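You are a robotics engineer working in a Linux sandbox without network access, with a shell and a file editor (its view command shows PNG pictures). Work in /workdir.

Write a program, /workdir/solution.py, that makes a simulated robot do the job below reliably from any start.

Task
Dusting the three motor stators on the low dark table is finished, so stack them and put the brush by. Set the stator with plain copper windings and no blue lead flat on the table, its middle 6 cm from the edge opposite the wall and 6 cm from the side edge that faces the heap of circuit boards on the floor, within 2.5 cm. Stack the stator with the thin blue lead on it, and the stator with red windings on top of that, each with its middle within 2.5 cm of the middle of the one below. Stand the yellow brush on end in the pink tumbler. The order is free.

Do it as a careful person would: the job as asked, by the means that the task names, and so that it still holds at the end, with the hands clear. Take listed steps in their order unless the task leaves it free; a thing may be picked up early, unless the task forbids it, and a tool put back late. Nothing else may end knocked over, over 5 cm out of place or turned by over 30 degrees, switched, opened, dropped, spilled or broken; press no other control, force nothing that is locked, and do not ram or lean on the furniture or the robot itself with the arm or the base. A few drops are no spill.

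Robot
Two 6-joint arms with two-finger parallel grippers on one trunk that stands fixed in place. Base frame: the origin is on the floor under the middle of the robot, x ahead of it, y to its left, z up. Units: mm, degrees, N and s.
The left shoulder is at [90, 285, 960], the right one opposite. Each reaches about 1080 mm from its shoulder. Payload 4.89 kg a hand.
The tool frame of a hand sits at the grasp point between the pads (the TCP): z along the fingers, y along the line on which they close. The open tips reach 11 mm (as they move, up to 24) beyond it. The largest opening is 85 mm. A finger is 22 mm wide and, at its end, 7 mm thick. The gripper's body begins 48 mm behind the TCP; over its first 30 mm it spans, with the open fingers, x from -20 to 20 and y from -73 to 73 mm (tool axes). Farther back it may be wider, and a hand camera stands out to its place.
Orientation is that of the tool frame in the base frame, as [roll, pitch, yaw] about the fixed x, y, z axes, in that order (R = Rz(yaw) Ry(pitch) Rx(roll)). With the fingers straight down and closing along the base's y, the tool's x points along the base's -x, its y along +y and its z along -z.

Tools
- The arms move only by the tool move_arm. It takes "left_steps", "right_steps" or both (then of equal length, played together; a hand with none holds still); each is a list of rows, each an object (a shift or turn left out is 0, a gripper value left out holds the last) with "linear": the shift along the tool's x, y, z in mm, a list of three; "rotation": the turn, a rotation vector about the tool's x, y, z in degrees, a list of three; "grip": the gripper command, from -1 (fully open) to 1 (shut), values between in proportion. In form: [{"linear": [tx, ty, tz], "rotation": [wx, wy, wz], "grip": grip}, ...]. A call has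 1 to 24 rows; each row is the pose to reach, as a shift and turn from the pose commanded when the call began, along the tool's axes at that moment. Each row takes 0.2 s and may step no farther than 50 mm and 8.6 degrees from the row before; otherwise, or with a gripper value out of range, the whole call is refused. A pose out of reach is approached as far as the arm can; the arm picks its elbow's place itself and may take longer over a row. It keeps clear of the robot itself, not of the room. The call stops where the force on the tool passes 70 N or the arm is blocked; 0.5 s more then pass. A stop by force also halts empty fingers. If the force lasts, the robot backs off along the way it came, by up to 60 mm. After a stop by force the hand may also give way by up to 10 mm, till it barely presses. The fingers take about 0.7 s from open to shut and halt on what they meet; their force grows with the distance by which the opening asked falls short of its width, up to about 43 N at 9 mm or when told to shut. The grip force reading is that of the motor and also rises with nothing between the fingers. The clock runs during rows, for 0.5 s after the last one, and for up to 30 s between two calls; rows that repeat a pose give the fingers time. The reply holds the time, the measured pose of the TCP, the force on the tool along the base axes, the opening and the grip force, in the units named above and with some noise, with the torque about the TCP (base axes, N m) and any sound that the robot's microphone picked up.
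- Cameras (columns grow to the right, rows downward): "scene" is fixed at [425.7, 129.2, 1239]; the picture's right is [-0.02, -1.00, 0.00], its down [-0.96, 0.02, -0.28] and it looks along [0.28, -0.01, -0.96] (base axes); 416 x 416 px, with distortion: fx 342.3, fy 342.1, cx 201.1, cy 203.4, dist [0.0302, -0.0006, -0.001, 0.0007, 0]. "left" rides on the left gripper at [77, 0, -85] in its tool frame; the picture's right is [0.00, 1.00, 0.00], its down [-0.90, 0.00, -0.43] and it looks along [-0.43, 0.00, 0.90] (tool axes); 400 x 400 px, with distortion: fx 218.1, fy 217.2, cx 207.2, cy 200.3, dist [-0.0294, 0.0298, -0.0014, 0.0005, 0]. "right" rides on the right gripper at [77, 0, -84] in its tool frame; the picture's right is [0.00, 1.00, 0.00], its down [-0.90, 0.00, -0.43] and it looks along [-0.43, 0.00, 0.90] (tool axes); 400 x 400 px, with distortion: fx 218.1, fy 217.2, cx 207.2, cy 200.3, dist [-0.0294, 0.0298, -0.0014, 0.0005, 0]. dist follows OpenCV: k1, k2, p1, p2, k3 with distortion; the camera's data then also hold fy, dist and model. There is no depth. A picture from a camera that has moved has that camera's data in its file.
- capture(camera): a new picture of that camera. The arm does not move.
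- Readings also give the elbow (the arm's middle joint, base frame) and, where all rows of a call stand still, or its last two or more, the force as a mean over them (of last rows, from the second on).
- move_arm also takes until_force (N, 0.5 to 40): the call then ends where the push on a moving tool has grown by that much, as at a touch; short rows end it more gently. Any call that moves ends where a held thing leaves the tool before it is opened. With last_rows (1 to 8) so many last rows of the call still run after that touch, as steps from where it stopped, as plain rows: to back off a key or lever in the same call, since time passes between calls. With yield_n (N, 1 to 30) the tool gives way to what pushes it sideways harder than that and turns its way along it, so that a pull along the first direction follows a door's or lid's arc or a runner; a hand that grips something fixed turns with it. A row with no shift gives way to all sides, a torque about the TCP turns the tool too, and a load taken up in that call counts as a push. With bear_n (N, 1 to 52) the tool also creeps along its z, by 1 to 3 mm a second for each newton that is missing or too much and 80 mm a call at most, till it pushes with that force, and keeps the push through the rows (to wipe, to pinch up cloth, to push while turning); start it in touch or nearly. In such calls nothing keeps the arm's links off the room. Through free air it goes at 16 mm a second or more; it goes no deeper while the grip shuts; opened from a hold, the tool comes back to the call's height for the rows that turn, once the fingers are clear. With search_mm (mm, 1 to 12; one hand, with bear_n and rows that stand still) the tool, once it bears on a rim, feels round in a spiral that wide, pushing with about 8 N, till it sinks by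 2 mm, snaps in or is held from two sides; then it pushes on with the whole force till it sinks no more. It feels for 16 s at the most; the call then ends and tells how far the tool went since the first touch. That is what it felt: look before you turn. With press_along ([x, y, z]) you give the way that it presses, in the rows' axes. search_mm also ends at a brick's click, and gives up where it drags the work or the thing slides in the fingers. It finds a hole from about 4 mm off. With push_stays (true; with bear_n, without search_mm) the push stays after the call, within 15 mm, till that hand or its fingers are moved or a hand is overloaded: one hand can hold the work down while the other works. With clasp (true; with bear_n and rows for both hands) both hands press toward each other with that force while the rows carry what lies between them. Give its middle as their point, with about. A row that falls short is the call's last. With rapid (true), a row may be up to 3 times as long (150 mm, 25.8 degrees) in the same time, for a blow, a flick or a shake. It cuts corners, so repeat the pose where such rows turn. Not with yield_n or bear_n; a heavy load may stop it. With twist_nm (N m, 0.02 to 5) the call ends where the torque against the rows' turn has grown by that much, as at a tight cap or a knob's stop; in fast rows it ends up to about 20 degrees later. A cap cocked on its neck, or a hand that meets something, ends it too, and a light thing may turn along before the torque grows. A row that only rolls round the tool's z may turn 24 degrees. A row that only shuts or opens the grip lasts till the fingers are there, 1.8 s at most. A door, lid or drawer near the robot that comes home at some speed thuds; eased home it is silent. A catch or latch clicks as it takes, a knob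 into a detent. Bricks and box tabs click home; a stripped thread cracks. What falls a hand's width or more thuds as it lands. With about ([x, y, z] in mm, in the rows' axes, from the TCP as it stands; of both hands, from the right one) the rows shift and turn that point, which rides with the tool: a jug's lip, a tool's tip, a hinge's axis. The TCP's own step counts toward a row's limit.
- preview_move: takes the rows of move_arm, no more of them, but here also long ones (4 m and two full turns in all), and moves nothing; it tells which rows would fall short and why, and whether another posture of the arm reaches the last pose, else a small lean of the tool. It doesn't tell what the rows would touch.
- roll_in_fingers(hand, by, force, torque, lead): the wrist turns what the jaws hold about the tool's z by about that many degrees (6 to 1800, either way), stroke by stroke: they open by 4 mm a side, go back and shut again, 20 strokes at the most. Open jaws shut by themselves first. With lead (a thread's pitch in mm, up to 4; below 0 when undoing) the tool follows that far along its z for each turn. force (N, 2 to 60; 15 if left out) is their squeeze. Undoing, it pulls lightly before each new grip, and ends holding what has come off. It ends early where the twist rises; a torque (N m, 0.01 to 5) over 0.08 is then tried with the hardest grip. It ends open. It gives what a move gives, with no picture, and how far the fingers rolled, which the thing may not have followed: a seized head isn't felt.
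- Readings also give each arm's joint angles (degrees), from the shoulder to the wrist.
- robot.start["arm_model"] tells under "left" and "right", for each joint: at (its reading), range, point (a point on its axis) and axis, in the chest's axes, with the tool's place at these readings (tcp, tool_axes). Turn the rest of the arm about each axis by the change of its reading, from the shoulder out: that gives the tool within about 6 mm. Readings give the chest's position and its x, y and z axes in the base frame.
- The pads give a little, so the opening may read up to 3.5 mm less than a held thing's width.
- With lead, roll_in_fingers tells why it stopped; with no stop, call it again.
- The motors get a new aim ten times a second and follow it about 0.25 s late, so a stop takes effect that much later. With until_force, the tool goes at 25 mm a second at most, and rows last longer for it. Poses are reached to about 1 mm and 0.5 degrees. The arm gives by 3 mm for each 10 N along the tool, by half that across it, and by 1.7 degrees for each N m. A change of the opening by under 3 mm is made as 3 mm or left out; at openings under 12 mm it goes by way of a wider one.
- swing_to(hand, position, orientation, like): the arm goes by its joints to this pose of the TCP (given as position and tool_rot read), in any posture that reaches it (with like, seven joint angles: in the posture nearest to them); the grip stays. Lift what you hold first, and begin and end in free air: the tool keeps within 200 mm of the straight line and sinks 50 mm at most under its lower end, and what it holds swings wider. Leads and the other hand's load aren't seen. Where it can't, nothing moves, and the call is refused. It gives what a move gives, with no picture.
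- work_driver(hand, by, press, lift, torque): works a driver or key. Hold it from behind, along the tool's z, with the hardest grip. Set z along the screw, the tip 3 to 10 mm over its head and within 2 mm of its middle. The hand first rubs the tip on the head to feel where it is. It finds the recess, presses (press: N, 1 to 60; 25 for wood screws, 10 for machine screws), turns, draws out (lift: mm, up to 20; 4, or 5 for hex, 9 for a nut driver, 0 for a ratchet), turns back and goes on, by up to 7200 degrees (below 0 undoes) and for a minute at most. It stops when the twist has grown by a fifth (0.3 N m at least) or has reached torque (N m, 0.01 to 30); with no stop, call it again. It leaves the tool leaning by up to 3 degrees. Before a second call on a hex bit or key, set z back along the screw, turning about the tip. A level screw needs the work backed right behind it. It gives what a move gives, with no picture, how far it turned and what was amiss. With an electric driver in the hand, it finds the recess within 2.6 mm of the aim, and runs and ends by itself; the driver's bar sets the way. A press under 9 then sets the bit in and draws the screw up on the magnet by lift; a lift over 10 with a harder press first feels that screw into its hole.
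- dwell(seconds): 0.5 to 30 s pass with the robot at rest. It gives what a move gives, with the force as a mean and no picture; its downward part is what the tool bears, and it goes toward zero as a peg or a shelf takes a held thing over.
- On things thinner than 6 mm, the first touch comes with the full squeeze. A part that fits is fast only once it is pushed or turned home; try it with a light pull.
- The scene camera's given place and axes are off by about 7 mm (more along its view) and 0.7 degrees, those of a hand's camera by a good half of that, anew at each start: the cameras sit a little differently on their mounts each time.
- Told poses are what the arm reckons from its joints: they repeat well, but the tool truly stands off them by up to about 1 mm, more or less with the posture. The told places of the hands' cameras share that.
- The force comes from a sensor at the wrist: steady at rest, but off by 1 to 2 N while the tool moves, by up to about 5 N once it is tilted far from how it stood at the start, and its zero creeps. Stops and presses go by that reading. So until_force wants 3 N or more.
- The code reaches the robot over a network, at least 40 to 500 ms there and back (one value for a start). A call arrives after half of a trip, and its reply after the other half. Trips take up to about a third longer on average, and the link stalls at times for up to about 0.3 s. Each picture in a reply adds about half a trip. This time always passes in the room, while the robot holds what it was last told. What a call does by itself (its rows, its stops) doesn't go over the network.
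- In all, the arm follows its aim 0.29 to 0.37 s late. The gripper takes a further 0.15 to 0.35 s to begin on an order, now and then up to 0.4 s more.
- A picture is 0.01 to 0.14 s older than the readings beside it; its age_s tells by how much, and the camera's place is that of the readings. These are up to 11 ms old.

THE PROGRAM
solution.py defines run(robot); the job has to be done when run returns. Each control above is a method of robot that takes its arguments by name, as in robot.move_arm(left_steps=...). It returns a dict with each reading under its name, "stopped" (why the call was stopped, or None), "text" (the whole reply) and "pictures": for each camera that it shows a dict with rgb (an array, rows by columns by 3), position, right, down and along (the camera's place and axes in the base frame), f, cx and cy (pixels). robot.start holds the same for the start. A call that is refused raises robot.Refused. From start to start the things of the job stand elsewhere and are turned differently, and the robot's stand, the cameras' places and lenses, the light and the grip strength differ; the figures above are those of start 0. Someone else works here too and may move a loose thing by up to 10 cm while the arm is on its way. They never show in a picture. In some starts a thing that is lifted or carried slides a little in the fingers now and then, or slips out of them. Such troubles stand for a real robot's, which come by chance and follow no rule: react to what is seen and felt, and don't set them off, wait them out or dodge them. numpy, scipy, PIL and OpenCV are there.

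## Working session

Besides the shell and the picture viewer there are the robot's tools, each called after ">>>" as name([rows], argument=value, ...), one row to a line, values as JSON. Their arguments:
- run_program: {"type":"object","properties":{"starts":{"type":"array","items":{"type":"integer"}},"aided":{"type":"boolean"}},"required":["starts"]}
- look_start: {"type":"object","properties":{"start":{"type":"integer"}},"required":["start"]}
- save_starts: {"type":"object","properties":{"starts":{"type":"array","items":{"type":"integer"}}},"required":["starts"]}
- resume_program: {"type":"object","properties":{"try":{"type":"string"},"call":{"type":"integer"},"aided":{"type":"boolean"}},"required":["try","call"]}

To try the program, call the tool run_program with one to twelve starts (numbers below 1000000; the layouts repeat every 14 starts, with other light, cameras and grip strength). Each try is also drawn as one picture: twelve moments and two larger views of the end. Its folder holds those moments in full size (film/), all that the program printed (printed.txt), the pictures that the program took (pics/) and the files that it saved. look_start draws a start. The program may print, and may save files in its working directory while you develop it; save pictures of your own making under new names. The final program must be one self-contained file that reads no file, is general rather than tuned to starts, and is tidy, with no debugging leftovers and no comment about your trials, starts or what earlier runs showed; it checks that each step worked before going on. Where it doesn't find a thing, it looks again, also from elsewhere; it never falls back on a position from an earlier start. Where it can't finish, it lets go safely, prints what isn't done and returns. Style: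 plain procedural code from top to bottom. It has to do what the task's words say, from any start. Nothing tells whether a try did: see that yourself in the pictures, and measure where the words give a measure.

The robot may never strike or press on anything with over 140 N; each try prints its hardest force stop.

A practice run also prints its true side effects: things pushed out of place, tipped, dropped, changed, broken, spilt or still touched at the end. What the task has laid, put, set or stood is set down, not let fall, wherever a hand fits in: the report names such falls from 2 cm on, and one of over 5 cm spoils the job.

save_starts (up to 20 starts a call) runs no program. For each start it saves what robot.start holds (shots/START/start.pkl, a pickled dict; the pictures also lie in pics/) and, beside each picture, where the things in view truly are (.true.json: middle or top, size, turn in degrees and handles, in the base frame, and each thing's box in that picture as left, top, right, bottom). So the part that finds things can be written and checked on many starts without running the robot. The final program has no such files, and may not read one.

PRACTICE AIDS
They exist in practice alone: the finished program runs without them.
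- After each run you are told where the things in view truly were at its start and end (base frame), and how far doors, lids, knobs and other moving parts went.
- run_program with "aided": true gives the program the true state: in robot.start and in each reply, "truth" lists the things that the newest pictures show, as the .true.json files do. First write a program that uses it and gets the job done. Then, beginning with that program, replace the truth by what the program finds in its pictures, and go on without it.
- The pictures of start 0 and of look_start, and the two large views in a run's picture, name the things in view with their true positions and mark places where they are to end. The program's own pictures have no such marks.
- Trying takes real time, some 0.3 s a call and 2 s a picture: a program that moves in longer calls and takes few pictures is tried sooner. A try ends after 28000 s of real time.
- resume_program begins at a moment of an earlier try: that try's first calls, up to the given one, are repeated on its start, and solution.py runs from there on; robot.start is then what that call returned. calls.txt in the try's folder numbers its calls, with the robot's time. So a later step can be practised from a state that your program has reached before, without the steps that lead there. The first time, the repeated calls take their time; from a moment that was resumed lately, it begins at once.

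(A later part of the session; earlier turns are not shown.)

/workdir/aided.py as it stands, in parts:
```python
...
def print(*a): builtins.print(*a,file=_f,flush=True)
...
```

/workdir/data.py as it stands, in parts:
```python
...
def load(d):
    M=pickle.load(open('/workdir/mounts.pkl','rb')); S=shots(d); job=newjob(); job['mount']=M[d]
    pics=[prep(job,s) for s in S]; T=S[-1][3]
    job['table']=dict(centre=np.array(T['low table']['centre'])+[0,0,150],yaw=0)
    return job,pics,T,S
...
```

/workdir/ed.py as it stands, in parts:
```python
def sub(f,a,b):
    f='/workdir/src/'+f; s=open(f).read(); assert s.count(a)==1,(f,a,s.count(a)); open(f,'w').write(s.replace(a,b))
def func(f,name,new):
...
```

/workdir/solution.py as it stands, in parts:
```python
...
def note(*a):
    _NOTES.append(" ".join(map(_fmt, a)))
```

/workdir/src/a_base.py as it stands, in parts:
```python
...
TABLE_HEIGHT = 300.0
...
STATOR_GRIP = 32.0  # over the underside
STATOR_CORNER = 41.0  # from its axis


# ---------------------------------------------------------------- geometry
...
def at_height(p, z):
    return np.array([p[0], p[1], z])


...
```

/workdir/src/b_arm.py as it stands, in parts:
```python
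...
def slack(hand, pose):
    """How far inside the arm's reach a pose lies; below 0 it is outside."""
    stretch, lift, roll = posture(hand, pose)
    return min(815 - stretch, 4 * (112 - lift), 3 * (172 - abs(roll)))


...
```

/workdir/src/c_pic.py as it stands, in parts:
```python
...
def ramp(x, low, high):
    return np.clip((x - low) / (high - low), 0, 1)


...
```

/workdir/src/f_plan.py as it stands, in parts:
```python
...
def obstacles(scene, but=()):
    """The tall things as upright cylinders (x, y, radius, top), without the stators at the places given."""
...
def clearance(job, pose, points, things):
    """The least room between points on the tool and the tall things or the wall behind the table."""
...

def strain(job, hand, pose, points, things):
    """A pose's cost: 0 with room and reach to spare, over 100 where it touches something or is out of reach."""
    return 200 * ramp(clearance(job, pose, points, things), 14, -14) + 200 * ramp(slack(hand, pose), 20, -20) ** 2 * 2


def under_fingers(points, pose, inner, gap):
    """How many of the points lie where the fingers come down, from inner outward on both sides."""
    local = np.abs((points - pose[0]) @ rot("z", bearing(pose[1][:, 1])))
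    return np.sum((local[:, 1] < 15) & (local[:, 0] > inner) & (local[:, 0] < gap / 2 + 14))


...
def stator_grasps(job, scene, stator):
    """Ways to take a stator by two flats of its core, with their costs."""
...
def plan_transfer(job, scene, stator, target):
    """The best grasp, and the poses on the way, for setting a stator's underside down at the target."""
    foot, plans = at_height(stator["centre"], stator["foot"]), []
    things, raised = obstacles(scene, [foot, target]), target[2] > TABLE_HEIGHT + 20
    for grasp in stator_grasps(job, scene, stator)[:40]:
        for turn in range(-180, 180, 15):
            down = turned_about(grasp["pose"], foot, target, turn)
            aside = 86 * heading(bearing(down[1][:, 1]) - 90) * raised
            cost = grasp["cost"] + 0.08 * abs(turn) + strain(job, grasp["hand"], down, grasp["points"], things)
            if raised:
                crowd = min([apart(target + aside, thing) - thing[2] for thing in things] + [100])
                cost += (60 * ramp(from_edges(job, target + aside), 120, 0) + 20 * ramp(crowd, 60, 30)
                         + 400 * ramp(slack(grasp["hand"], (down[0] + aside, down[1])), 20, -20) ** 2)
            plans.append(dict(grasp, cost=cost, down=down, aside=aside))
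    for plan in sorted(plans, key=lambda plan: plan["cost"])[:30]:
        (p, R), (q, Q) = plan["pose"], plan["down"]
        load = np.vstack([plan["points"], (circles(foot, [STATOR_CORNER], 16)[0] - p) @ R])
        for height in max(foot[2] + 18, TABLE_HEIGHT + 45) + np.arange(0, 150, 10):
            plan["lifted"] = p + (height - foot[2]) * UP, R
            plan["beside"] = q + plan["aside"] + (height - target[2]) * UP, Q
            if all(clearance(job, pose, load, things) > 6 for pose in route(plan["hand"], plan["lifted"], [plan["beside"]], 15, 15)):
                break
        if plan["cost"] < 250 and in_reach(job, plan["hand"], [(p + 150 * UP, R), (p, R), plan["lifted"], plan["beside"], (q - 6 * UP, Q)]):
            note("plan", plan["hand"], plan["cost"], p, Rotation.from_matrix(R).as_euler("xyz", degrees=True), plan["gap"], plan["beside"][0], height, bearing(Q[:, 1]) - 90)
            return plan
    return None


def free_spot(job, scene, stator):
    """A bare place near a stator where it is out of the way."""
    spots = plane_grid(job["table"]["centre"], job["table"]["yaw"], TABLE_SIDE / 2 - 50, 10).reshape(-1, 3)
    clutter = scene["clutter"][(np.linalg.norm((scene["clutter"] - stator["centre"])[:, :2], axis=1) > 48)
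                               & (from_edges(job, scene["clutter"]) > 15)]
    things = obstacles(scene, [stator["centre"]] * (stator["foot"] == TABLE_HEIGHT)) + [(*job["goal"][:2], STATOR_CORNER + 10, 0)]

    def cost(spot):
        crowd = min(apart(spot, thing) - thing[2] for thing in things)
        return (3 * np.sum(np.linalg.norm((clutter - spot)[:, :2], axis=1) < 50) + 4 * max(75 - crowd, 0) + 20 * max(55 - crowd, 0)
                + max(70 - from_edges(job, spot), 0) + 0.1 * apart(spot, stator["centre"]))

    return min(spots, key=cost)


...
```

View /tmp/v.png

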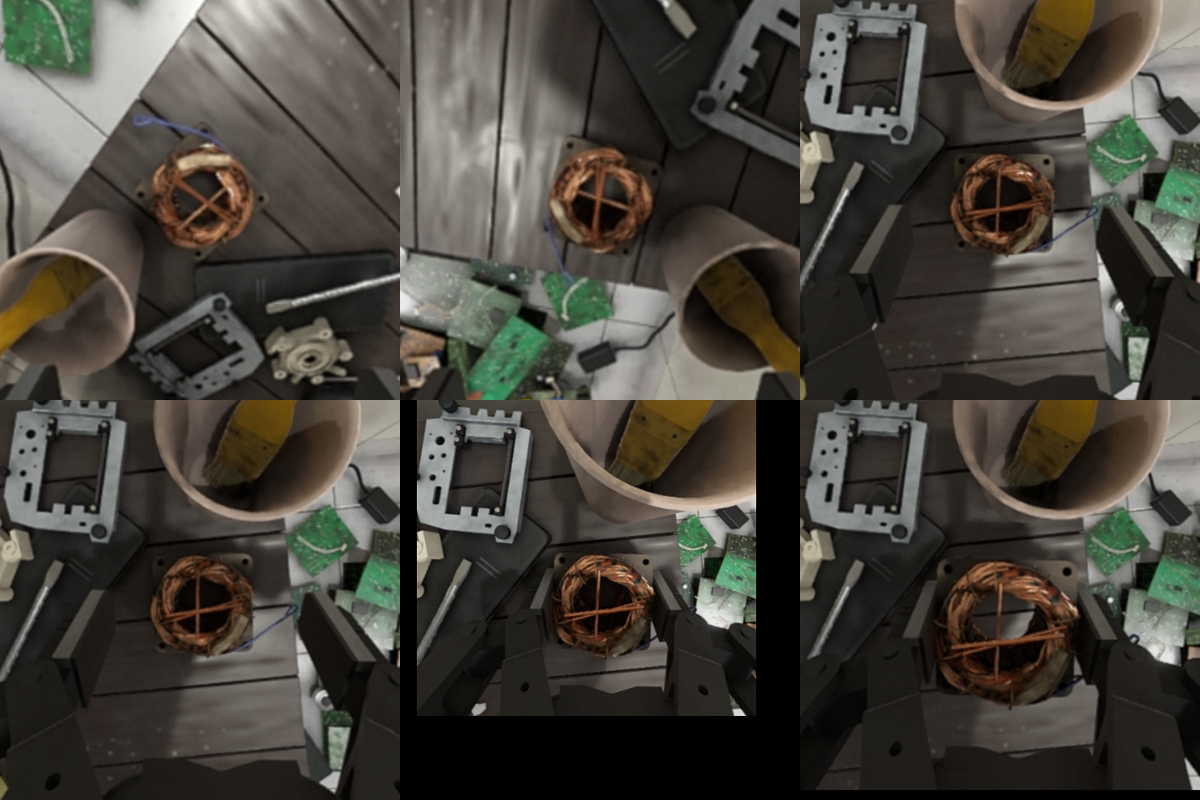

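```bash
cd /workdir && cat ed.py && python3 - <<'E'
from ed import *
sub('src/f_plan.py','''    things = obstacles(scene, [stator["centre"]] * (stator["foot"] == TABLE_HEIGHT)) + [(*job["goal"][:2], STATOR_CORNER + 10, 0)]
''','''    vacated = [stator["centre"]] if stator["foot"] < TABLE_HEIGHT + 20 else []
    things = obstacles(scene, vacated) + [(*job["goal"][:2], STATOR_CORNER + 10, 0)]
''')
E
grep -n "vacated" src/f_plan.py; nproc; python3 - <<'E'
import pickle,glob,numpy as np
# what did the mover do in the aided runs?
for d in sorted(glob.glob('runs/0*')):
    try: log=pickle.load(open(d+'/log.pkl','rb'))
    except Exception: continue
    if int(d[5:8])>13: continue
    last={}
    for i,(n,k,r) in enumerate(log):
        for t in r.get('truth',[]) or []:
            if 'middle' not in t: continue
            p=np.array(t['middle'])
            if t['name'] in('copper stator','stator with a blue lead','red stator','yellow brush','pink tumbler'):
                if t['name'] in last:
                    q,j,turn=last[t['name']]
                    gap=min(r.get('left_finger_gap',85),r.get('right_finger_gap',85))
                    if np.linalg.norm(p-q)>25 and abs(p[2]-q[2])<2 and p[2]<350 and gap>69 and i-j<6: print(d,i,t['name'],q,p,np.round(np.linalg.norm(p-q)),turn,t.get('turn'))
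                last[t['name']]=p,i,t.get('turn')
E
```

```text
def sub(f,a,b):
    f='/workdir/src/'+f; s=open(f).read(); assert s.count(a)==1,(f,a,s.count(a)); open(f,'w').write(s.replace(a,b))
def func(f,name,new):
    "replace a top-level function; returns the old text"
    import re
    f='/workdir/src/'+f; s=open(f).read(); i=s.index('def '+name+'(')
    m=re.search(r'\n\n\n(?=\S)',s[i:]); j=i+m.start()+1 if m else len(s)
    old=s[i:j]
    s=s[:i]+new.strip('\n')+'\n'+s[j:] if new.strip() else s[:i].rstrip('\n')+'\n'+s[j:]
    open(f,'w').write(s); return old
2Traceback (most recent call last):
  File "<stdin>", line 2, in <module>
  File "/workdir/ed.py", line 2, in sub
    f='/workdir/src/'+f; s=open(f).read(); assert s.count(a)==1,(f,a,s.count(a)); open(f,'w').write(s.replace(a,b))
                           ~~~~^^^
FileNotFoundError: [Errno 2] No such file or directory: '/workdir/src/src/f_plan.py'
Traceback (most recent call last):
  File "<stdin>", line 8, in <module>
ValueError: too many values to unpack (expected 3)
```

```bash
cd /workdir && python3 - <<'E'
from ed import *
sub('f_plan.py','''    things = obstacles(scene, [stator["centre"]] * (stator["foot"] == TABLE_HEIGHT)) + [(*job["goal"][:2], STATOR_CORNER + 10, 0)]
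''','''    vacated = [stator["centre"]] if stator["foot"] < TABLE_HEIGHT + 20 else []
    things = obstacles(scene, vacated) + [(*job["goal"][:2], STATOR_CORNER + 10, 0)]
''')
E
grep -n "vacated" src/f_plan.py; python3 - <<'E'
import pickle,glob,numpy as np
# what did the mover do in the aided runs?
for d in sorted(glob.glob('runs/0*')):
    try: log=pickle.load(open(d+'/log.pkl','rb'))
    except Exception: continue
    if int(d[5:8])>13 or len(log[0])!=3: continue
    last={}
    for i,(n,k,r) in enumerate(log):
        for t in r.get('truth',[]) or []:
            if 'middle' not in t: continue
            p=np.array(t['middle'])
            if t['name'] in('copper stator','stator with a blue lead','red stator','yellow brush','pink tumbler'):
                if t['name'] in last:
                    q,j,turn=last[t['name']]
                    gap=min(r.get('left_finger_gap',85),r.get('right_finger_gap',85))
                    if np.linalg.norm(p-q)>25 and abs(p[2]-q[2])<2 and p[2]<350 and gap>69 and i-j<6: print(d,i,t['name'],q,p,np.round(np.linalg.norm(p-q)),turn,t.get('turn'))
                last[t['name']]=p,i,t.get('turn')
E
grep -h -B1 -A2 "hover None" runs/016_*/notes.txt | cut -c1-260
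```

```text
110:    vacated = [stator["centre"]] if stator["foot"] < TABLE_HEIGHT + 20 else []
111:    things = obstacles(scene, vacated) + [(*job["goal"][:2], STATOR_CORNER + 10, 0)]
plan left 5.85 [740.2 13.3 332.0] [-180.0 0.0 -98.0] 78 [644.5 65.6 377.0] 345.0 52.0
hover None
scene [871.0 -23.0 398.0] 0.70 1.00 [897.5 -46.2 421.2 -38.6 56.9] 0.60 flat ((red [726.9 219.9 332.9] 28.4 0.79 0.21 0.00) (copper [590.1 -3.5 341.5] 31.1 0.75 0.05 0.00) (blue [799.0 1.6 337.8] 27.9 0.65 0.04 0.38)) [891.3 -39.7 436.0]
inspect blue [798.3 1.1 340.8] 0.74 300.0 84 0.35
--
plan left 6.22 [689.2 15.6 332.0] [-180.0 0.0 -98.0] 78 [591.7 69.6 377.0] 345.0 52.0
hover None
scene [818.9 -20.0 398.0] 0.68 1.00 [871.6 -39.1 378.4 -21.5 2.4] 0.44 flat ((red [674.8 222.4 333.0] 28.5 0.81 0.19 0.00) (copper [538.3 1.1 342.2] 30.6 0.78 0.04 0.00) (blue [662.4 63.6 336.3] 27.6 0.69 0.02 0.28)) [847.1 -27.7 436.0]
inspect blue [662.5 62.8 336.9] 0.74 300.0 84 0.35
--
plan left 0.00 [567.9 30.9 332.0] [180.0 0.0 -82.0] 84 [541.5 0.5 377.0] 345.0 -262.0
hover None
scene [776.0 -24.0 398.0] 0.71 1.00 [824.4 -46.7 411.2 -29.5 35.6] 0.45 flat ((red [674.5 222.7 333.1] 28.2 0.80 0.20 0.00) (copper [580.7 96.3 343.7] 30.5 0.78 0.04 0.00) (blue [689.2 17.3 339.9] 26.9 0.66 0.03 0.47)) [804.9 -32.6 436.0]
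inspect copper [581.0 96.6 342.6] 0.81 300.0 8 0.32
```

```bash
cd /workdir && cat > rerun.py <<'E'
"""Runs the current source against a logged run (replies in order); returns hooked arguments."""
import pickle,glob,types,numpy as np,sys
def load(note=lambda *a:None,src=None):
    G={'note':note}
    for f in src or sorted(glob.glob('/workdir/src/[a-x]_*.py')): exec(compile(open(f).read(),f,'exec'),G)
    return G
class Refused(Exception): pass
class Diverged(BaseException): pass
def fake(log,strict=True):
    it=iter(enumerate(log)); next(it)
    def wrap(name):
        def call(**kw):
            try: i,(n,k,r)=next(it)
            except StopIteration: raise Diverged('log ended')
            if n!=name or set(k)!=set(kw): raise Diverged((i,n,name))
            if strict and n!='capture':
                for h in('left_steps','right_steps'):
                    if h in k:
                        if len(k[h])!=len(kw[h]): raise Diverged((i,'rows',len(k[h]),len(kw[h])))
                        a,b=k[h][-1],kw[h][-1]
                        if any(np.abs(np.array(a[x])-b[x]).max()>0.5 for x in a): raise Diverged((i,a,b))
            if 'refused' in r: raise Refused(r['refused'])
            return r
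        return call
    return types.SimpleNamespace(start=log[0][2],Refused=Refused,left=it,**{n:wrap(n) for n in("move_arm","capture","preview_move","dwell","swing_to")})
if __name__=='__main__':
    for d in sys.argv[1:]:
        G=load(); out=[]
        pt,pb=G['plan_transfer'],G['plan_brush']
        strip=lambda job:{k:v for k,v in job.items() if k not in('robot','reading')}
        def a(job,scene,stator,target): out.append(pickle.dumps(('stator',strip(job),scene,stator,target))); return pt(job,scene,stator,target)
        def b(job,scene): out.append(pickle.dumps(('brush',strip(job),scene))); return pb(job,scene)
        G['plan_transfer'],G['plan_brush']=a,b
        try: G['run'](fake(pickle.load(open(d+'/log.pkl','rb')))); print(d,'ok',len(out))
        except Diverged as e: print(d,'diverged',e,len(out))
        pickle.dump([pickle.loads(o) for o in out],open(d+'/plans.pkl','wb'))
E
export OMP_NUM_THREADS=1; (time python3 rerun.py runs/016_start11[2-6] ) > /tmp/a.txt 2>&1 & (python3 rerun.py runs/016_start11[7-9] runs/016_start12* > /tmp/b.txt 2>&1); wait; cat /tmp/a.txt /tmp/b.txt
```

```text
runs/016_start112 ok 4
runs/016_start113 ok 4
runs/016_start114 ok 4
runs/016_start115 ok 4
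runs/016_start116 ok 6

real	3m1.892s
user	2m59.200s
sys	0m1.409s
runs/016_start117 ok 5
runs/016_start118 ok 4
runs/016_start119 ok 5
runs/016_start120 ok 4
runs/016_start121 ok 4
runs/016_start125 ok 5
```

```bash
cd /workdir && cat > mc.py <<'E'
import sys,glob,pickle,numpy as np,time
from rerun import load
notes=[]
G=load(lambda *a:notes.append(a)); G['in_reach']=lambda *a:True
apart,heading=G['apart'],G['heading']
rng=np.random.default_rng(int(sys.argv[1])); N=int(sys.argv[2]); cases=[]
for f in sorted(glob.glob('runs/016_*/plans.pkl')): cases+=[(f,)+c for c in pickle.load(open(f,'rb')) if c[0]=='stator']
res=[]
while len(res)<N:
    f,_,job,scene,st,target=cases[rng.integers(len(cases))]
    d=rng.uniform(40,100)*heading(rng.uniform(0,360)); c=st['centre']+d
    if G['from_edges'](job,c)<35 or apart(c,scene['rim'])<66: continue
    if any(apart(c,s['centre'])<70 for k,s in scene['stators'].items() if k!=st['kind']): continue
    if target[2]>310 and apart(c,target)<70: continue
    cl=scene['clutter']; own=np.linalg.norm((cl-st['centre'])[:,:2],axis=1)<48
    if np.sum(np.linalg.norm((cl[~own]-c)[:,:2],axis=1)<36)>40: continue
    s2=dict(st,centre=c,lead=st['lead']+d)
    sc=dict(scene,stators=dict(scene['stators'],**{st['kind']:s2}),clutter=np.vstack([cl[~own],cl[own]+d]))
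    job=dict(job,**{'failed grasps':[]})
    plan=G['plan_transfer'](job,sc,s2,target)
    g=G['stator_grasps'](job,sc,s2)[0]['cost']
    res.append((f,st['kind'],c,plan and plan['cost'],g,job,sc,s2,target))
    if not plan or plan['cost']>120: print(f[5:17],st['kind'],np.round(c-job['table']['centre'])[:2],'yaw',st['yaw'],'tumbler',round(apart(c,scene['rim'])),'others',[round(apart(c,s['centre'])) for k,s in scene['stators'].items() if k!=st['kind']],'cost',plan and round(plan['cost']),'grasp',round(g),flush=True)
print(len(res),'none',sum(r[3] is None for r in res))
pickle.dump([r for r in res if r[3] is None or r[3]>120],open('/tmp/mc%s.pkl'%sys.argv[1],'wb'))
E
export OMP_NUM_THREADS=1; (timeout 560 python3 mc.py 1 200 > /tmp/a.txt 2>&1) & timeout 560 python3 mc.py 2 200 > /tmp/b.txt 2>&1; wait; cat /tmp/a.txt /tmp/b.txt
```

```text
016_start120 blue [  53. -134.] yaw 82 tumbler 89 others [224, 195] cost 136 grasp 122
016_start116 blue [ -57. -143.] yaw 82 tumbler 198 others [231, 82] cost 138 grasp 130
016_start119 blue [ -49. -141.] yaw 82 tumbler 147 others [226, 89] cost 132 grasp 127
016_start118 blue [  73. -159.] yaw 82 tumbler 85 others [252, 214] cost None grasp 238
016_start116 blue [ -60. -145.] yaw 82 tumbler 201 others [233, 80] cost 140 grasp 132
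016_start113 blue [  76. -108.] yaw 82 tumbler 87 others [207, 216] cost None grasp 280
016_start121 blue [  70. -129.] yaw 82 tumbler 77 others [222, 212] cost 177 grasp 170
016_start125 blue [  91. -112.] yaw 30 tumbler 69 others [216, 233] cost None grasp 303
016_start113 blue [ -59. -160.] yaw 82 tumbler 197 others [248, 79] cost 158 grasp 152
016_start116 blue [  70. -158.] yaw 82 tumbler 71 others [251, 210] cost None grasp 229
016_start114 blue [  54. -155.] yaw 82 tumbler 86 others [243, 196] cost 181 grasp 152
016_start120 blue [  65. -131.] yaw 82 tumbler 78 others [224, 207] cost 148 grasp 134
200 none 4
016_start117 blue [ -72. -129.] yaw 84 tumbler 214 others [220, 70] cost 138 grasp 132
016_start125 blue [  73. -134.] yaw 30 tumbler 72 others [229, 213] cost 147 grasp 134
016_start118 blue [ -65. -161.] yaw 82 tumbler 223 others [249, 77] cost 151 grasp 142
016_start117 blue [  53. -160.] yaw 82 tumbler 87 others [247, 194] cost 122 grasp 108
016_start116 blue [  54. -146.] yaw 82 tumbler 87 others [235, 194] cost 186 grasp 173
016_start121 blue [  67. -121.] yaw 82 tumbler 83 others [214, 210] cost 123 grasp 116
016_start115 blue [  84. -121.] yaw 88 tumbler 69 others [222, 224] cost 164 grasp 148
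016_start114 blue [  61. -141.] yaw 82 tumbler 81 others [231, 203] cost 159 grasp 145
016_start120 blue [  62. -144.] yaw 82 tumbler 78 others [236, 203] cost 139 grasp 125
200 none 0
```

```bash
cd /workdir && cat > mc2.py <<'E'
import sys,glob,pickle,numpy as np,time
from rerun import load
np.set_printoptions(precision=1,suppress=True,linewidth=200)
G=load(); G['in_reach']=lambda *a:True
globals().update({k:v for k,v in G.items() if not k.startswith('__')})
for f in('/tmp/mc1.pkl','/tmp/mc2.pkl'):
  for (r,kind,c,cost,g,job,sc,st,target) in pickle.load(open(f,'rb')):
    foot=at_height(st['centre'],st['foot']); things=obstacles(sc,[foot])
    plan=plan_transfer(job,sc,st,target); gr=plan or stator_grasps(job,sc,st)[0]
    p,R=gr['pose']
    print(r[5:17],(sc['rim']-c)[:2],'was',cost and round(cost),'now',plan and round(plan['cost']),gr['hand'],gr['gap'],Rotation.from_matrix(R).as_euler('xyz',degrees=True),(p-c)[:2],'room',round(clearance(job,gr['pose'],gr['points'],things)),'slack',round(slack(gr['hand'],gr['pose'])),'lead',under_fingers(st['lead'],gr['pose'],28,gr['gap']),'clutter',under_fingers(sc['clutter'],gr['pose'],34,gr['gap']))
E
python3 mc2.py
```

```text
016_start120 [ 84.7 -26. ] was 136 now 136 left 78 [180. -24.  -8.] [ 8.9 -1.3] room 25 slack 5 lead 1 clutter 2
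016_start116 [197.3 -18.8] was 138 now 138 left 78 [180.   0. 172.] [0. 0.] room 23 slack 57 lead 13 clutter 0
016_start119 [144.7 -24.6] was 132 now 132 left 70 [-180.    0.  -98.] [0. 0.] room -1 slack 70 lead 0 clutter 0
016_start118 [84.7 -3. ] was None now None right 78 [180. -12.  -8.] [-8.9  1.3] room 16 slack 8 lead 14 clutter 27
016_start116 [199.8 -17.4] was 140 now 140 left 70 [180.   0. 172.] [ 8.9 -1.3] room 28 slack 55 lead 3 clutter 0
016_start113 [ 61.6 -61.5] was None now None left 70 [180. -24.  -8.] [-8.9  1.3] room 23 slack 9 lead 12 clutter 48
016_start121 [ 70.  -33.2] was 177 now 177 left 78 [-180.  -24.  -98.] [1.3 8.9] room -6 slack 42 lead 0 clutter 0
016_start125 [ 48.6 -48.5] was None now None left 70 [180. -24. -60.] [0. 0.] room 12 slack 2 lead 3 clutter 58
016_start113 [196.9 -10.1] was 158 now 158 left 70 [180.   0. 172.] [ 8.9 -1.3] room 28 slack 50 lead 2 clutter 35
016_start116 [70.4 -3.6] was None now None right 78 [180. -24.  -8.] [-8.9  1.3] room 21 slack 10 lead 17 clutter 24
016_start114 [85.8 -6.9] was 181 now 181 right 78 [180. -24.  -8.] [ 8.9 -1.3] room 23 slack 6 lead 1 clutter 23
016_start120 [ 72.7 -29.5] was 148 now 148 left 78 [180. -24.  -8.] [ 8.9 -1.3] room 16 slack 3 lead 1 clutter 2
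016_start117 [211.6 -32.7] was 138 now 138 left 70 [180.   0. 174.] [ 9.  -0.9] room 16 slack 75 lead 3 clutter 0
016_start125 [ 67.4 -25.7] was 147 now 147 right 78 [180. -12.  30.] [-7.8 -4.5] room 8 slack 5 lead 0 clutter 4
016_start118 [222.9  -1.4] was 151 now 151 left 70 [180.   0. 172.] [ 8.9 -1.3] room 26 slack 53 lead 2 clutter 29
016_start117 [86.7 -2.4] was 122 now 122 left 70 [180. -24.  -8.] [ 8.9 -1.3] room 25 slack 24 lead 1 clutter 20
016_start116 [ 85.6 -15.8] was 186 now 186 left 70 [180. -12.  -8.] [-8.9  1.3] room 16 slack 16 lead 12 clutter 0
016_start121 [ 72.9 -40.6] was 123 now 123 left 78 [-180.  -24.  -98.] [1.3 8.9] room 2 slack 44 lead 0 clutter 0
016_start115 [ 55.7 -40.6] was 164 now 164 right 78 [180. -24.  -2.] [-9.   0.3] room 16 slack 7 lead 0 clutter 48
016_start114 [ 78.5 -21.4] was 159 now 159 left 78 [180. -24.  -8.] [ 8.9 -1.3] room 17 slack 2 lead 1 clutter 0
016_start120 [ 76.4 -16. ] was 139 now 139 left 78 [180. -24.  -8.] [ 8.9 -1.3] room 18 slack 6 lead 1 clutter 11
```

```bash
cd /workdir && python3 - <<'E'
from ed import *
func('f_plan.py','strain','''
def strain(job, hand, pose, points, things):
    """A pose's cost: 0 with room and reach to spare, over 100 where either runs out, over BLOCKED where something is in the way."""
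    room = clearance(job, pose, points, things)
    return 200 * ramp(room, 14, -14) + 400 * ramp(slack(hand, pose), 20, -20) ** 2 + BLOCKED * (room < -8)
''')
sub('f_plan.py','if plan["cost"] < 250 and in_reach','if plan["cost"] < BLOCKED and in_reach')
sub('a_base.py','STATOR_CORNER = 41.0  # from its axis\n','STATOR_CORNER = 41.0  # from its axis\nBLOCKED = 1000.0  # the cost of a plan that must not be tried\n')
E
python3 mc2.py | cut -c1-170
cat > mc3.py <<'E'
import sys,glob,pickle,numpy as np,time
from rerun import load
G=load(); G['in_reach']=lambda *a:True
apart,heading=G['apart'],G['heading']
rng=np.random.default_rng(int(sys.argv[1])); N=int(sys.argv[2]); cases=[]
for f in sorted(glob.glob('runs/016_*/plans.pkl')): cases+=[(f,)+c for c in pickle.load(open(f,'rb')) if c[0]=='brush']
res=[]
while len(res)<N:
    f,_,job,scene=cases[rng.integers(len(cases))]
    d=rng.uniform(40,100)*heading(rng.uniform(0,360)); job=dict(job,**{'failed grasps':[]})
    if sys.argv[3]=='tumbler':
        c=scene['rim']+d
        if G['from_edges'](job,c)<30 or any(apart(c,s['centre'])<66 for s in scene['stators'].values()): continue
        sc=dict(scene,rim=c)
    else:
        x=scene['lying brush']['x'].copy(); x[:3]+=d; x[3]+=rng.uniform(-30,30); c=x[:3]
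        t,a=G['brush_line'](x)
        if G['from_edges'](job,t+90*a)<10 or any(apart(t+k*a,s['centre'])<45 for s in scene['stators'].values() for k in range(0,161,20)): continue
        sc=dict(scene,**{'lying brush':dict(scene['lying brush'],x=x)})
    plan=G['plan_brush'](job,sc); res.append(plan and plan['cost'])
    if not plan or plan['cost']>150: print(f[5:17],np.round(c-job['table']['centre'])[:2],plan and round(plan['cost']),flush=True)
print(len(res),'none',sum(r is None for r in res),np.percentile([r for r in res if r],[50,90,100]))
E
export OMP_NUM_THREADS=1; (timeout 500 python3 mc3.py 1 80 tumbler > /tmp/a.txt 2>&1) & timeout 500 python3 mc3.py 2 80 brush > /tmp/b.txt 2>&1; wait; cat /tmp/a.txt /tmp/b.txt
```

```text
016_start120 [ 84.7 -26. ] was 136 now 136 left 78 [180. -24.  -8.] [ 8.9 -1.3] room 25 slack 5 lead 1 clutter 2
016_start116 [197.3 -18.8] was 138 now 138 left 78 [180.   0. 172.] [0. 0.] room 23 slack 57 lead 13 clutter 0
016_start119 [144.7 -24.6] was 132 now 132 left 70 [-180.    0.  -98.] [0. 0.] room -1 slack 70 lead 0 clutter 0
016_start118 [84.7 -3. ] was None now 251 right 78 [180. -12.  -8.] [-8.9  1.3] room 16 slack 8 lead 14 clutter 27
016_start116 [199.8 -17.4] was 140 now 140 left 70 [180.   0. 172.] [ 8.9 -1.3] room 28 slack 55 lead 3 clutter 0
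016_start113 [ 61.6 -61.5] was None now 292 left 70 [180. -24.  -8.] [-8.9  1.3] room 23 slack 9 lead 12 clutter 48
016_start121 [ 70.  -33.2] was 177 now 177 left 78 [-180.  -24.  -98.] [1.3 8.9] room -6 slack 42 lead 0 clutter 0
016_start125 [ 48.6 -48.5] was None now 309 left 70 [180. -24. -60.] [0. 0.] room 12 slack 2 lead 3 clutter 58
016_start113 [196.9 -10.1] was 158 now 158 left 70 [180.   0. 172.] [ 8.9 -1.3] room 28 slack 50 lead 2 clutter 35
016_start116 [70.4 -3.6] was None now 260 right 78 [180. -24.  -8.] [-8.9  1.3] room 21 slack 10 lead 17 clutter 24
016_start114 [85.8 -6.9] was 181 now 181 right 78 [180. -24.  -8.] [ 8.9 -1.3] room 23 slack 6 lead 1 clutter 23
016_start120 [ 72.7 -29.5] was 148 now 148 left 78 [180. -24.  -8.] [ 8.9 -1.3] room 16 slack 3 lead 1 clutter 2
016_start117 [211.6 -32.7] was 138 now 138 left 70 [180.   0. 174.] [ 9.  -0.9] room 16 slack 75 lead 3 clutter 0
016_start125 [ 67.4 -25.7] was 147 now 147 right 78 [180. -12.  30.] [-7.8 -4.5] room 8 slack 5 lead 0 clutter 4
016_start118 [222.9  -1.4] was 151 now 151 left 70 [180.   0. 172.] [ 8.9 -1.3] room 26 slack 53 lead 2 clutter 29
016_start117 [86.7 -2.4] was 122 now 122 left 70 [180. -24.  -8.] [ 8.9 -1.3] room 25 slack 24 lead 1 clutter 20
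016_start116 [ 85.6 -15.8] was 186 now 186 left 70 [180. -12.  -8.] [-8.9  1.3] room 16 slack 16 lead 12 clutter 0
016_start121 [ 72.9 -40.6] was 123 now 123 left 78 [-180.  -24.  -98.] [1.3 8.9] room 2 slack 44 lead 0 clutter 0
016_start115 [ 55.7 -40.6] was 164 now 164 right 78 [180. -24.  -2.] [-9.   0.3] room 16 slack 7 lead 0 clutter 48
016_start114 [ 78.5 -21.4] was 159 now 159 left 78 [180. -24.  -8.] [ 8.9 -1.3] room 17 slack 2 lead 1 clutter 0
016_start120 [ 76.4 -16. ] was 139 now 139 left 78 [180. -24.  -8.] [ 8.9 -1.3] room 18 slack 6 lead 1 clutter 11
80 none 0 [19.72901881 25.04700669 93.63719731]
016_start125 [-112.  -12.] 218
80 none 0 [ 80.69978455  89.46405093 217.72003969]
```

```bash
cd /workdir && cp -r src src_v16 && cat > src/a_base.py <<'E'
"""Stack the three stators near the table's corner and stand the brush in the tumbler.

The program surveys the table with a hand camera, makes the one move that is due, and surveys again,
until the pictures show the job done. Lengths are in mm, angles in degrees, places in the base frame.
A pose is a pair (position, rotation matrix) of a hand's tool frame.
"""
import itertools

import cv2
import numpy as np
from scipy.optimize import least_squares, minimize
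from scipy.spatial.transform import Rotation

UP = np.array([0.0, 0.0, 1.0])
SIDE = {"left": 1, "right": -1}
CAMERA_ON_TOOL = np.array([77.0, 0.0, -85.0])
FULL_GAP = 85.0
BLOCKED = 1000.0  # a plan that costs this much is never tried
MOST_MOVES = 20

TABLE_SIDE = 400.0
TABLE_HEIGHT = 300.0
FROM_EDGES = 60.0
TRAVEL_HEIGHT = TABLE_HEIGHT + 220

TUMBLER_HEIGHT = 98.0
TUMBLER_RADIUS = 33.0

BRUSH_LENGTH = 160.0
BRUSH_GRIP = 32.0  # from the tail
BRUSH_WIDTH = 13.0  # at the grip, between its thin and its broad side
BRUSH_GAP = 40.0  # the opening with which the fingers come and go
BRUSH_OUTLINES = {  # distances from the tail, and half widths there
    "flat": ((0, 16, 40, 70, 90, 128, 140, 160), (2, 7, 8.5, 6.5, 12.5, 13, 15, 14)),
    "on edge": ((0, 16, 160), (2, 4.5, 5.5)),
}

# The stators from the bottom of the stack up.
#   width: over the flats of the core        radius, redness: of the upper ring of windings
#   bolts: from the axis to the bolt holes   top, ring, core: heights of its top, that ring and the core's face
#   seat: the height at which the next stator rests on it
STATORS = {
    "copper": dict(width=62, bolts=36.5, radius=30.4, redness=0.05, top=52, ring=44, core=37, seat=48),
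    "blue": dict(width=56, bolts=33.0, radius=27.0, redness=0.03, top=48, ring=37, core=34, seat=45),
    "red": dict(width=56, bolts=33.0, radius=28.0, redness=0.21, top=38, ring=34, core=28, seat=36),
}
STATOR_GRIP = 32.0  # over the underside
STATOR_CORNER = 41.0  # from the axis


# ---------------------------------------------------------------- geometry

def rot(axes, degrees):
    return Rotation.from_euler(axes, degrees, degrees=True).as_matrix()


def turn_by(vector):
    return Rotation.from_rotvec(vector).as_matrix()


def unit(v):
    return v / max(np.linalg.norm(v), 1e-9)


def ramp(x, low, high):
    """0 at low, 1 at high, and level beyond both."""
    return np.clip((x - low) / (high - low), 0, 1)


def heading(degrees):
    """The level unit vector, or vectors, at this bearing."""
    a = np.radians(degrees)
    return np.stack([np.cos(a), np.sin(a), 0 * a], -1)


def bearing(v):
    return np.degrees(np.arctan2(v[1], v[0]))


def apart(a, b):
    """The level distance of a point, or of each of an array of points, from b."""
    a = np.asarray(a)
    return np.hypot(a[..., 0] - b[0], a[..., 1] - b[1])


def at_height(p, z):
    return np.array([p[0], p[1], z])


def swing(a, b):
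    """The shortest turn from direction a to direction b, as a rotation vector in radians."""
    axis = np.cross(a, b)
    return unit(axis) * np.arctan2(np.linalg.norm(axis), a @ b)


def plane_grid(centre, yaw, half, cell):
    """A level square of points that reaches half its side each way from the centre."""
    steps = np.arange(-half, half + cell / 2, cell)
    return centre + steps[:, None, None] * heading(yaw) + steps[None, :, None] * heading(yaw + 90)


def circles(centre, radii, count=48):
    """Points on level circles, one row for each radius."""
    return centre + np.array(radii, float)[:, None, None] * heading(np.arange(count) * 360 / count)


def downward(yaw, lean=0.0, roll=0.0):
    """Fingers down and leaning toward yaw, closing across it; at roll 0 the camera is behind them."""
    return rot("z", yaw) @ rot("y", -lean) @ np.diag([-1.0, 1.0, -1.0]) @ rot("z", roll)


def gripper_parts(gap):
    """The gripper as convex parts (arrays of corners) in the tool frame: its body, the pads and the knuckles."""
    half = gap / 2
    tip = np.sqrt(57.5 ** 2 - (half - 5.7) ** 2) - 33
    pad = (half, tip), (half + 8, tip), (half, tip - 38), (half + 15, tip - 38)
    knuckle = (half - 6, tip - 38), (half + 30, tip - 46), (68, -85), (6, -75)
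    parts = [[(x, y, z) for x, z in ((-20, -48), (20, -48), (-38, -75), (38, -75)) for y in (-42, 42)]]
    for side in (-1, 1):
        parts.append([(x, side * y, z) for x in (-11, 11) for y, z in pad])
        parts.append([(x, side * y, z) for x in (-20, 20) for y, z in knuckle])
    return [np.array(part, float) for part in parts]


def hand_points(gap):
    """Points all over the gripper, its camera and the wrist, in the tool frame."""
    camera = (35, 97), (-22, 22), (-115, -70)
    flange = (-45, 45), (-45, 45), (-160, -80)
    wrist = (-60, 60), (-60, 60), (-300, -160)
    boxes = [np.array(list(itertools.product(*spans)), float) for spans in (camera, flange, wrist)]
    return np.array([a + (b - a) * share for part in gripper_parts(gap) + boxes
                     for a, b in itertools.combinations(part, 2) for share in np.linspace(0, 1, 5)])


def clearance(job, pose, points, things):
    """The least room between points on the tool and the wall or upright cylinders (x, y, radius, top)."""
    points, table = pose[0] + points @ pose[1].T, job["table"]
    room = TABLE_SIDE / 2 + 15 - ((points - table["centre"]) @ heading(table["yaw"])).max()
    for x, y, radius, top in things:
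        room = min(room, np.maximum(apart(points, (x, y)) - radius, points[:, 2] - top).min())
    return room


def from_edges(job, points):
    """How far inside the table's outline points lie."""
    local = (points - job["table"]["centre"]) @ rot("z", job["table"]["yaw"])
    return TABLE_SIDE / 2 - np.abs(local[..., :2]).max(-1)

E
cat > src/b_arm.py <<'E'

# ---------------------------------------------------------------- the arms

def pose_of(job, hand):
    reading = job["reading"]
    return np.array(reading[hand + "_position"], float), rot("xyz", reading[hand + "_tool_rot"])


def height_of(job, hand):
    return job["reading"][hand + "_position"][2]


def gap_of(job, hand):
    return job["reading"][hand + "_finger_gap"]


def shoulder(hand):
    """Where the arm's first two axes meet."""
    return np.array([60.0, 420.0 * SIDE[hand], 960.0])


def facing(hand, target):
    """The tool's yaw over a target at which the arm's last joint is in the middle of its range."""
    return bearing(target - shoulder(hand)) + 10 * SIDE[hand]


def posture(hand, pose):
    """The arm's stretch, its shoulder's angle and its last joint's angle at a pose."""
    p, R = pose
    wrist = p - 242 * R[:, 2] - shoulder(hand)
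    azimuth = bearing(wrist) + SIDE[hand] * np.degrees(np.arcsin(134 / max(np.hypot(*wrist[:2]), 134)))
    link = unit(np.cross(R[:, 2], heading(azimuth + 90)))
    out, down = (wrist - 100 * link) @ heading(azimuth), 100 * link[2] - wrist[2]
    stretch = np.hypot(out, down)
    bend = np.arccos(min(1.0, (425 ** 2 + stretch ** 2 - 392 ** 2) / (2 * 425 * stretch)))
    roll = np.arctan2(np.cross(R[:, 0], link) @ R[:, 2], -R[:, 0] @ link)
    return stretch, 90 + np.degrees(np.arctan2(down, out) - bend), np.degrees(roll)


def slack(hand, pose):
    """How far inside the arm's reach a pose lies; below 0 it is outside."""
    stretch, lift, roll = posture(hand, pose)
    return min(815 - stretch, 4 * (112 - lift), 3 * (172 - abs(roll)))


def route(hand, start, goals, step, turn):
    """Poses through the goals in even steps, rolling the way that the last joint allows."""
    poses = []
    for goal in goals:
        (p0, R0), (p1, R1) = start, goal
        tip = swing(R0[:, 2], R1[:, 2])
        roll = bearing(((turn_by(tip) @ R0).T @ R1)[:, 0])
        roll += 360 * round((posture(hand, goal)[2] - posture(hand, start)[2] - roll) / 360)
        n = int(max(np.linalg.norm(p1 - p0) / step, np.hypot(roll, np.degrees(np.linalg.norm(tip))) / turn)) + 1
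        for share in np.arange(1, n + 1) / n:
            poses.append((p0 + (p1 - p0) * share, turn_by(tip * share) @ R0 @ rot("z", roll * share)))
        start = goal
    return poses


def as_rows(start, poses):
    """Poses as rows of move_arm."""
    rows, last = [], np.zeros(3)
    for p, R in poses:
        turn = np.degrees(Rotation.from_matrix(start[1].T @ R).as_rotvec())
        last = turn - 360 * unit(turn) if np.linalg.norm(turn - last) > 180 else turn
        rows.append({"linear": (start[1].T @ (p - start[0])).tolist(), "rotation": last.tolist()})
    return rows


def move(job, hand, goal, step=45.0, gap=None, **options):
    """Go straight to a pose. Returns why the arm stopped on the way, or None once it is there."""
    for _ in range(12):
        start = pose_of(job, hand)
        poses = route(hand, start, [goal], step, 8.0) + [goal]
        rows = as_rows(start, poses[:22])
        if gap is not None:
            rows = [dict(row, grip=1 - 2 * gap / FULL_GAP) for row in rows]
        job["reading"] = job["robot"].move_arm(**{hand + "_steps": rows}, **options)
        if job["reading"]["stopped"]:
            return job["reading"]["stopped"]
        (p, R), wanted = pose_of(job, hand), poses[len(rows) - 1]
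        if np.linalg.norm(p - wanted[0]) > 10 or np.trace(R.T @ wanted[1]) < 2.99:
            break
        if len(poses) <= 23:
            return None
    return "the pose is out of reach"


def set_gap(job, hand, gap):
    job["reading"] = job["robot"].move_arm(**{hand + "_steps": [{"grip": 1 - 2 * gap / FULL_GAP}] * 2})


def travel(job, hand, goal, gap=None):
    """Take an empty hand to a pose by way of the free air over the table. Returns what move returns."""
    ways = [(at_height(p, TRAVEL_HEIGHT), R) for p, R in (pose_of(job, hand), goal) if p[2] < TRAVEL_HEIGHT - 10]
    for way in ways + [goal]:
        stopped = move(job, hand, way, gap=gap if height_of(job, hand) > TRAVEL_HEIGHT - 15 else None)
        if stopped:
            return stopped
    return None


def park(job, hand):
    home = np.array([540.0, 450.0 * SIDE[hand], 680.0])
    if np.linalg.norm(pose_of(job, hand)[0] - home) > 20:
        travel(job, hand, (home, downward(0)), FULL_GAP)


def take_turn(job, hand):
    """Clear the table of the other arm."""
    park(job, "left" if hand == "right" else "right")


def in_reach(job, hand, goals):
    """Whether the arm can go through the goals from where it is, with the other arm out of the way."""
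    take_turn(job, hand)
    start = pose_of(job, hand)
    rows = as_rows(start, route(hand, start, goals, 1000, 60))
    try:
        return "every row is in reach" in job["robot"].preview_move(**{hand + "_steps": rows})["text"]
    except job["robot"].Refused:
        return False


def lower(job, hand, expected, lowest, force):
    """Lower the hand gently till it, or what it holds, comes to rest. A touch over the expected height is retried."""
    for _ in range(3):
        p, R = pose_of(job, hand)
        stopped = move(job, hand, (at_height(p, lowest), R), step=1.7, until_force=force)
        touched = stopped and "left the tool" not in stopped and "reach" not in stopped
        if not touched or not expected + 6 <= height_of(job, hand) <= p[2] - 4:
            return


def holds(job, hand, width):
    return width - 6 < gap_of(job, hand) < width + 6


def carry(job, hand, width, poses, raised_by=0.0):
    """Go through the poses with a thing in the fingers. False if the arm is stopped or the thing is lost."""
    for p, R in poses:
        if move(job, hand, (p + raised_by * UP, R), step=25) or not holds(job, hand, width):
            return False
    return True


def let_go(job, hand, gap):
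    """Open the fingers and lift them clear."""
    set_gap(job, hand, gap)
    p, R = pose_of(job, hand)
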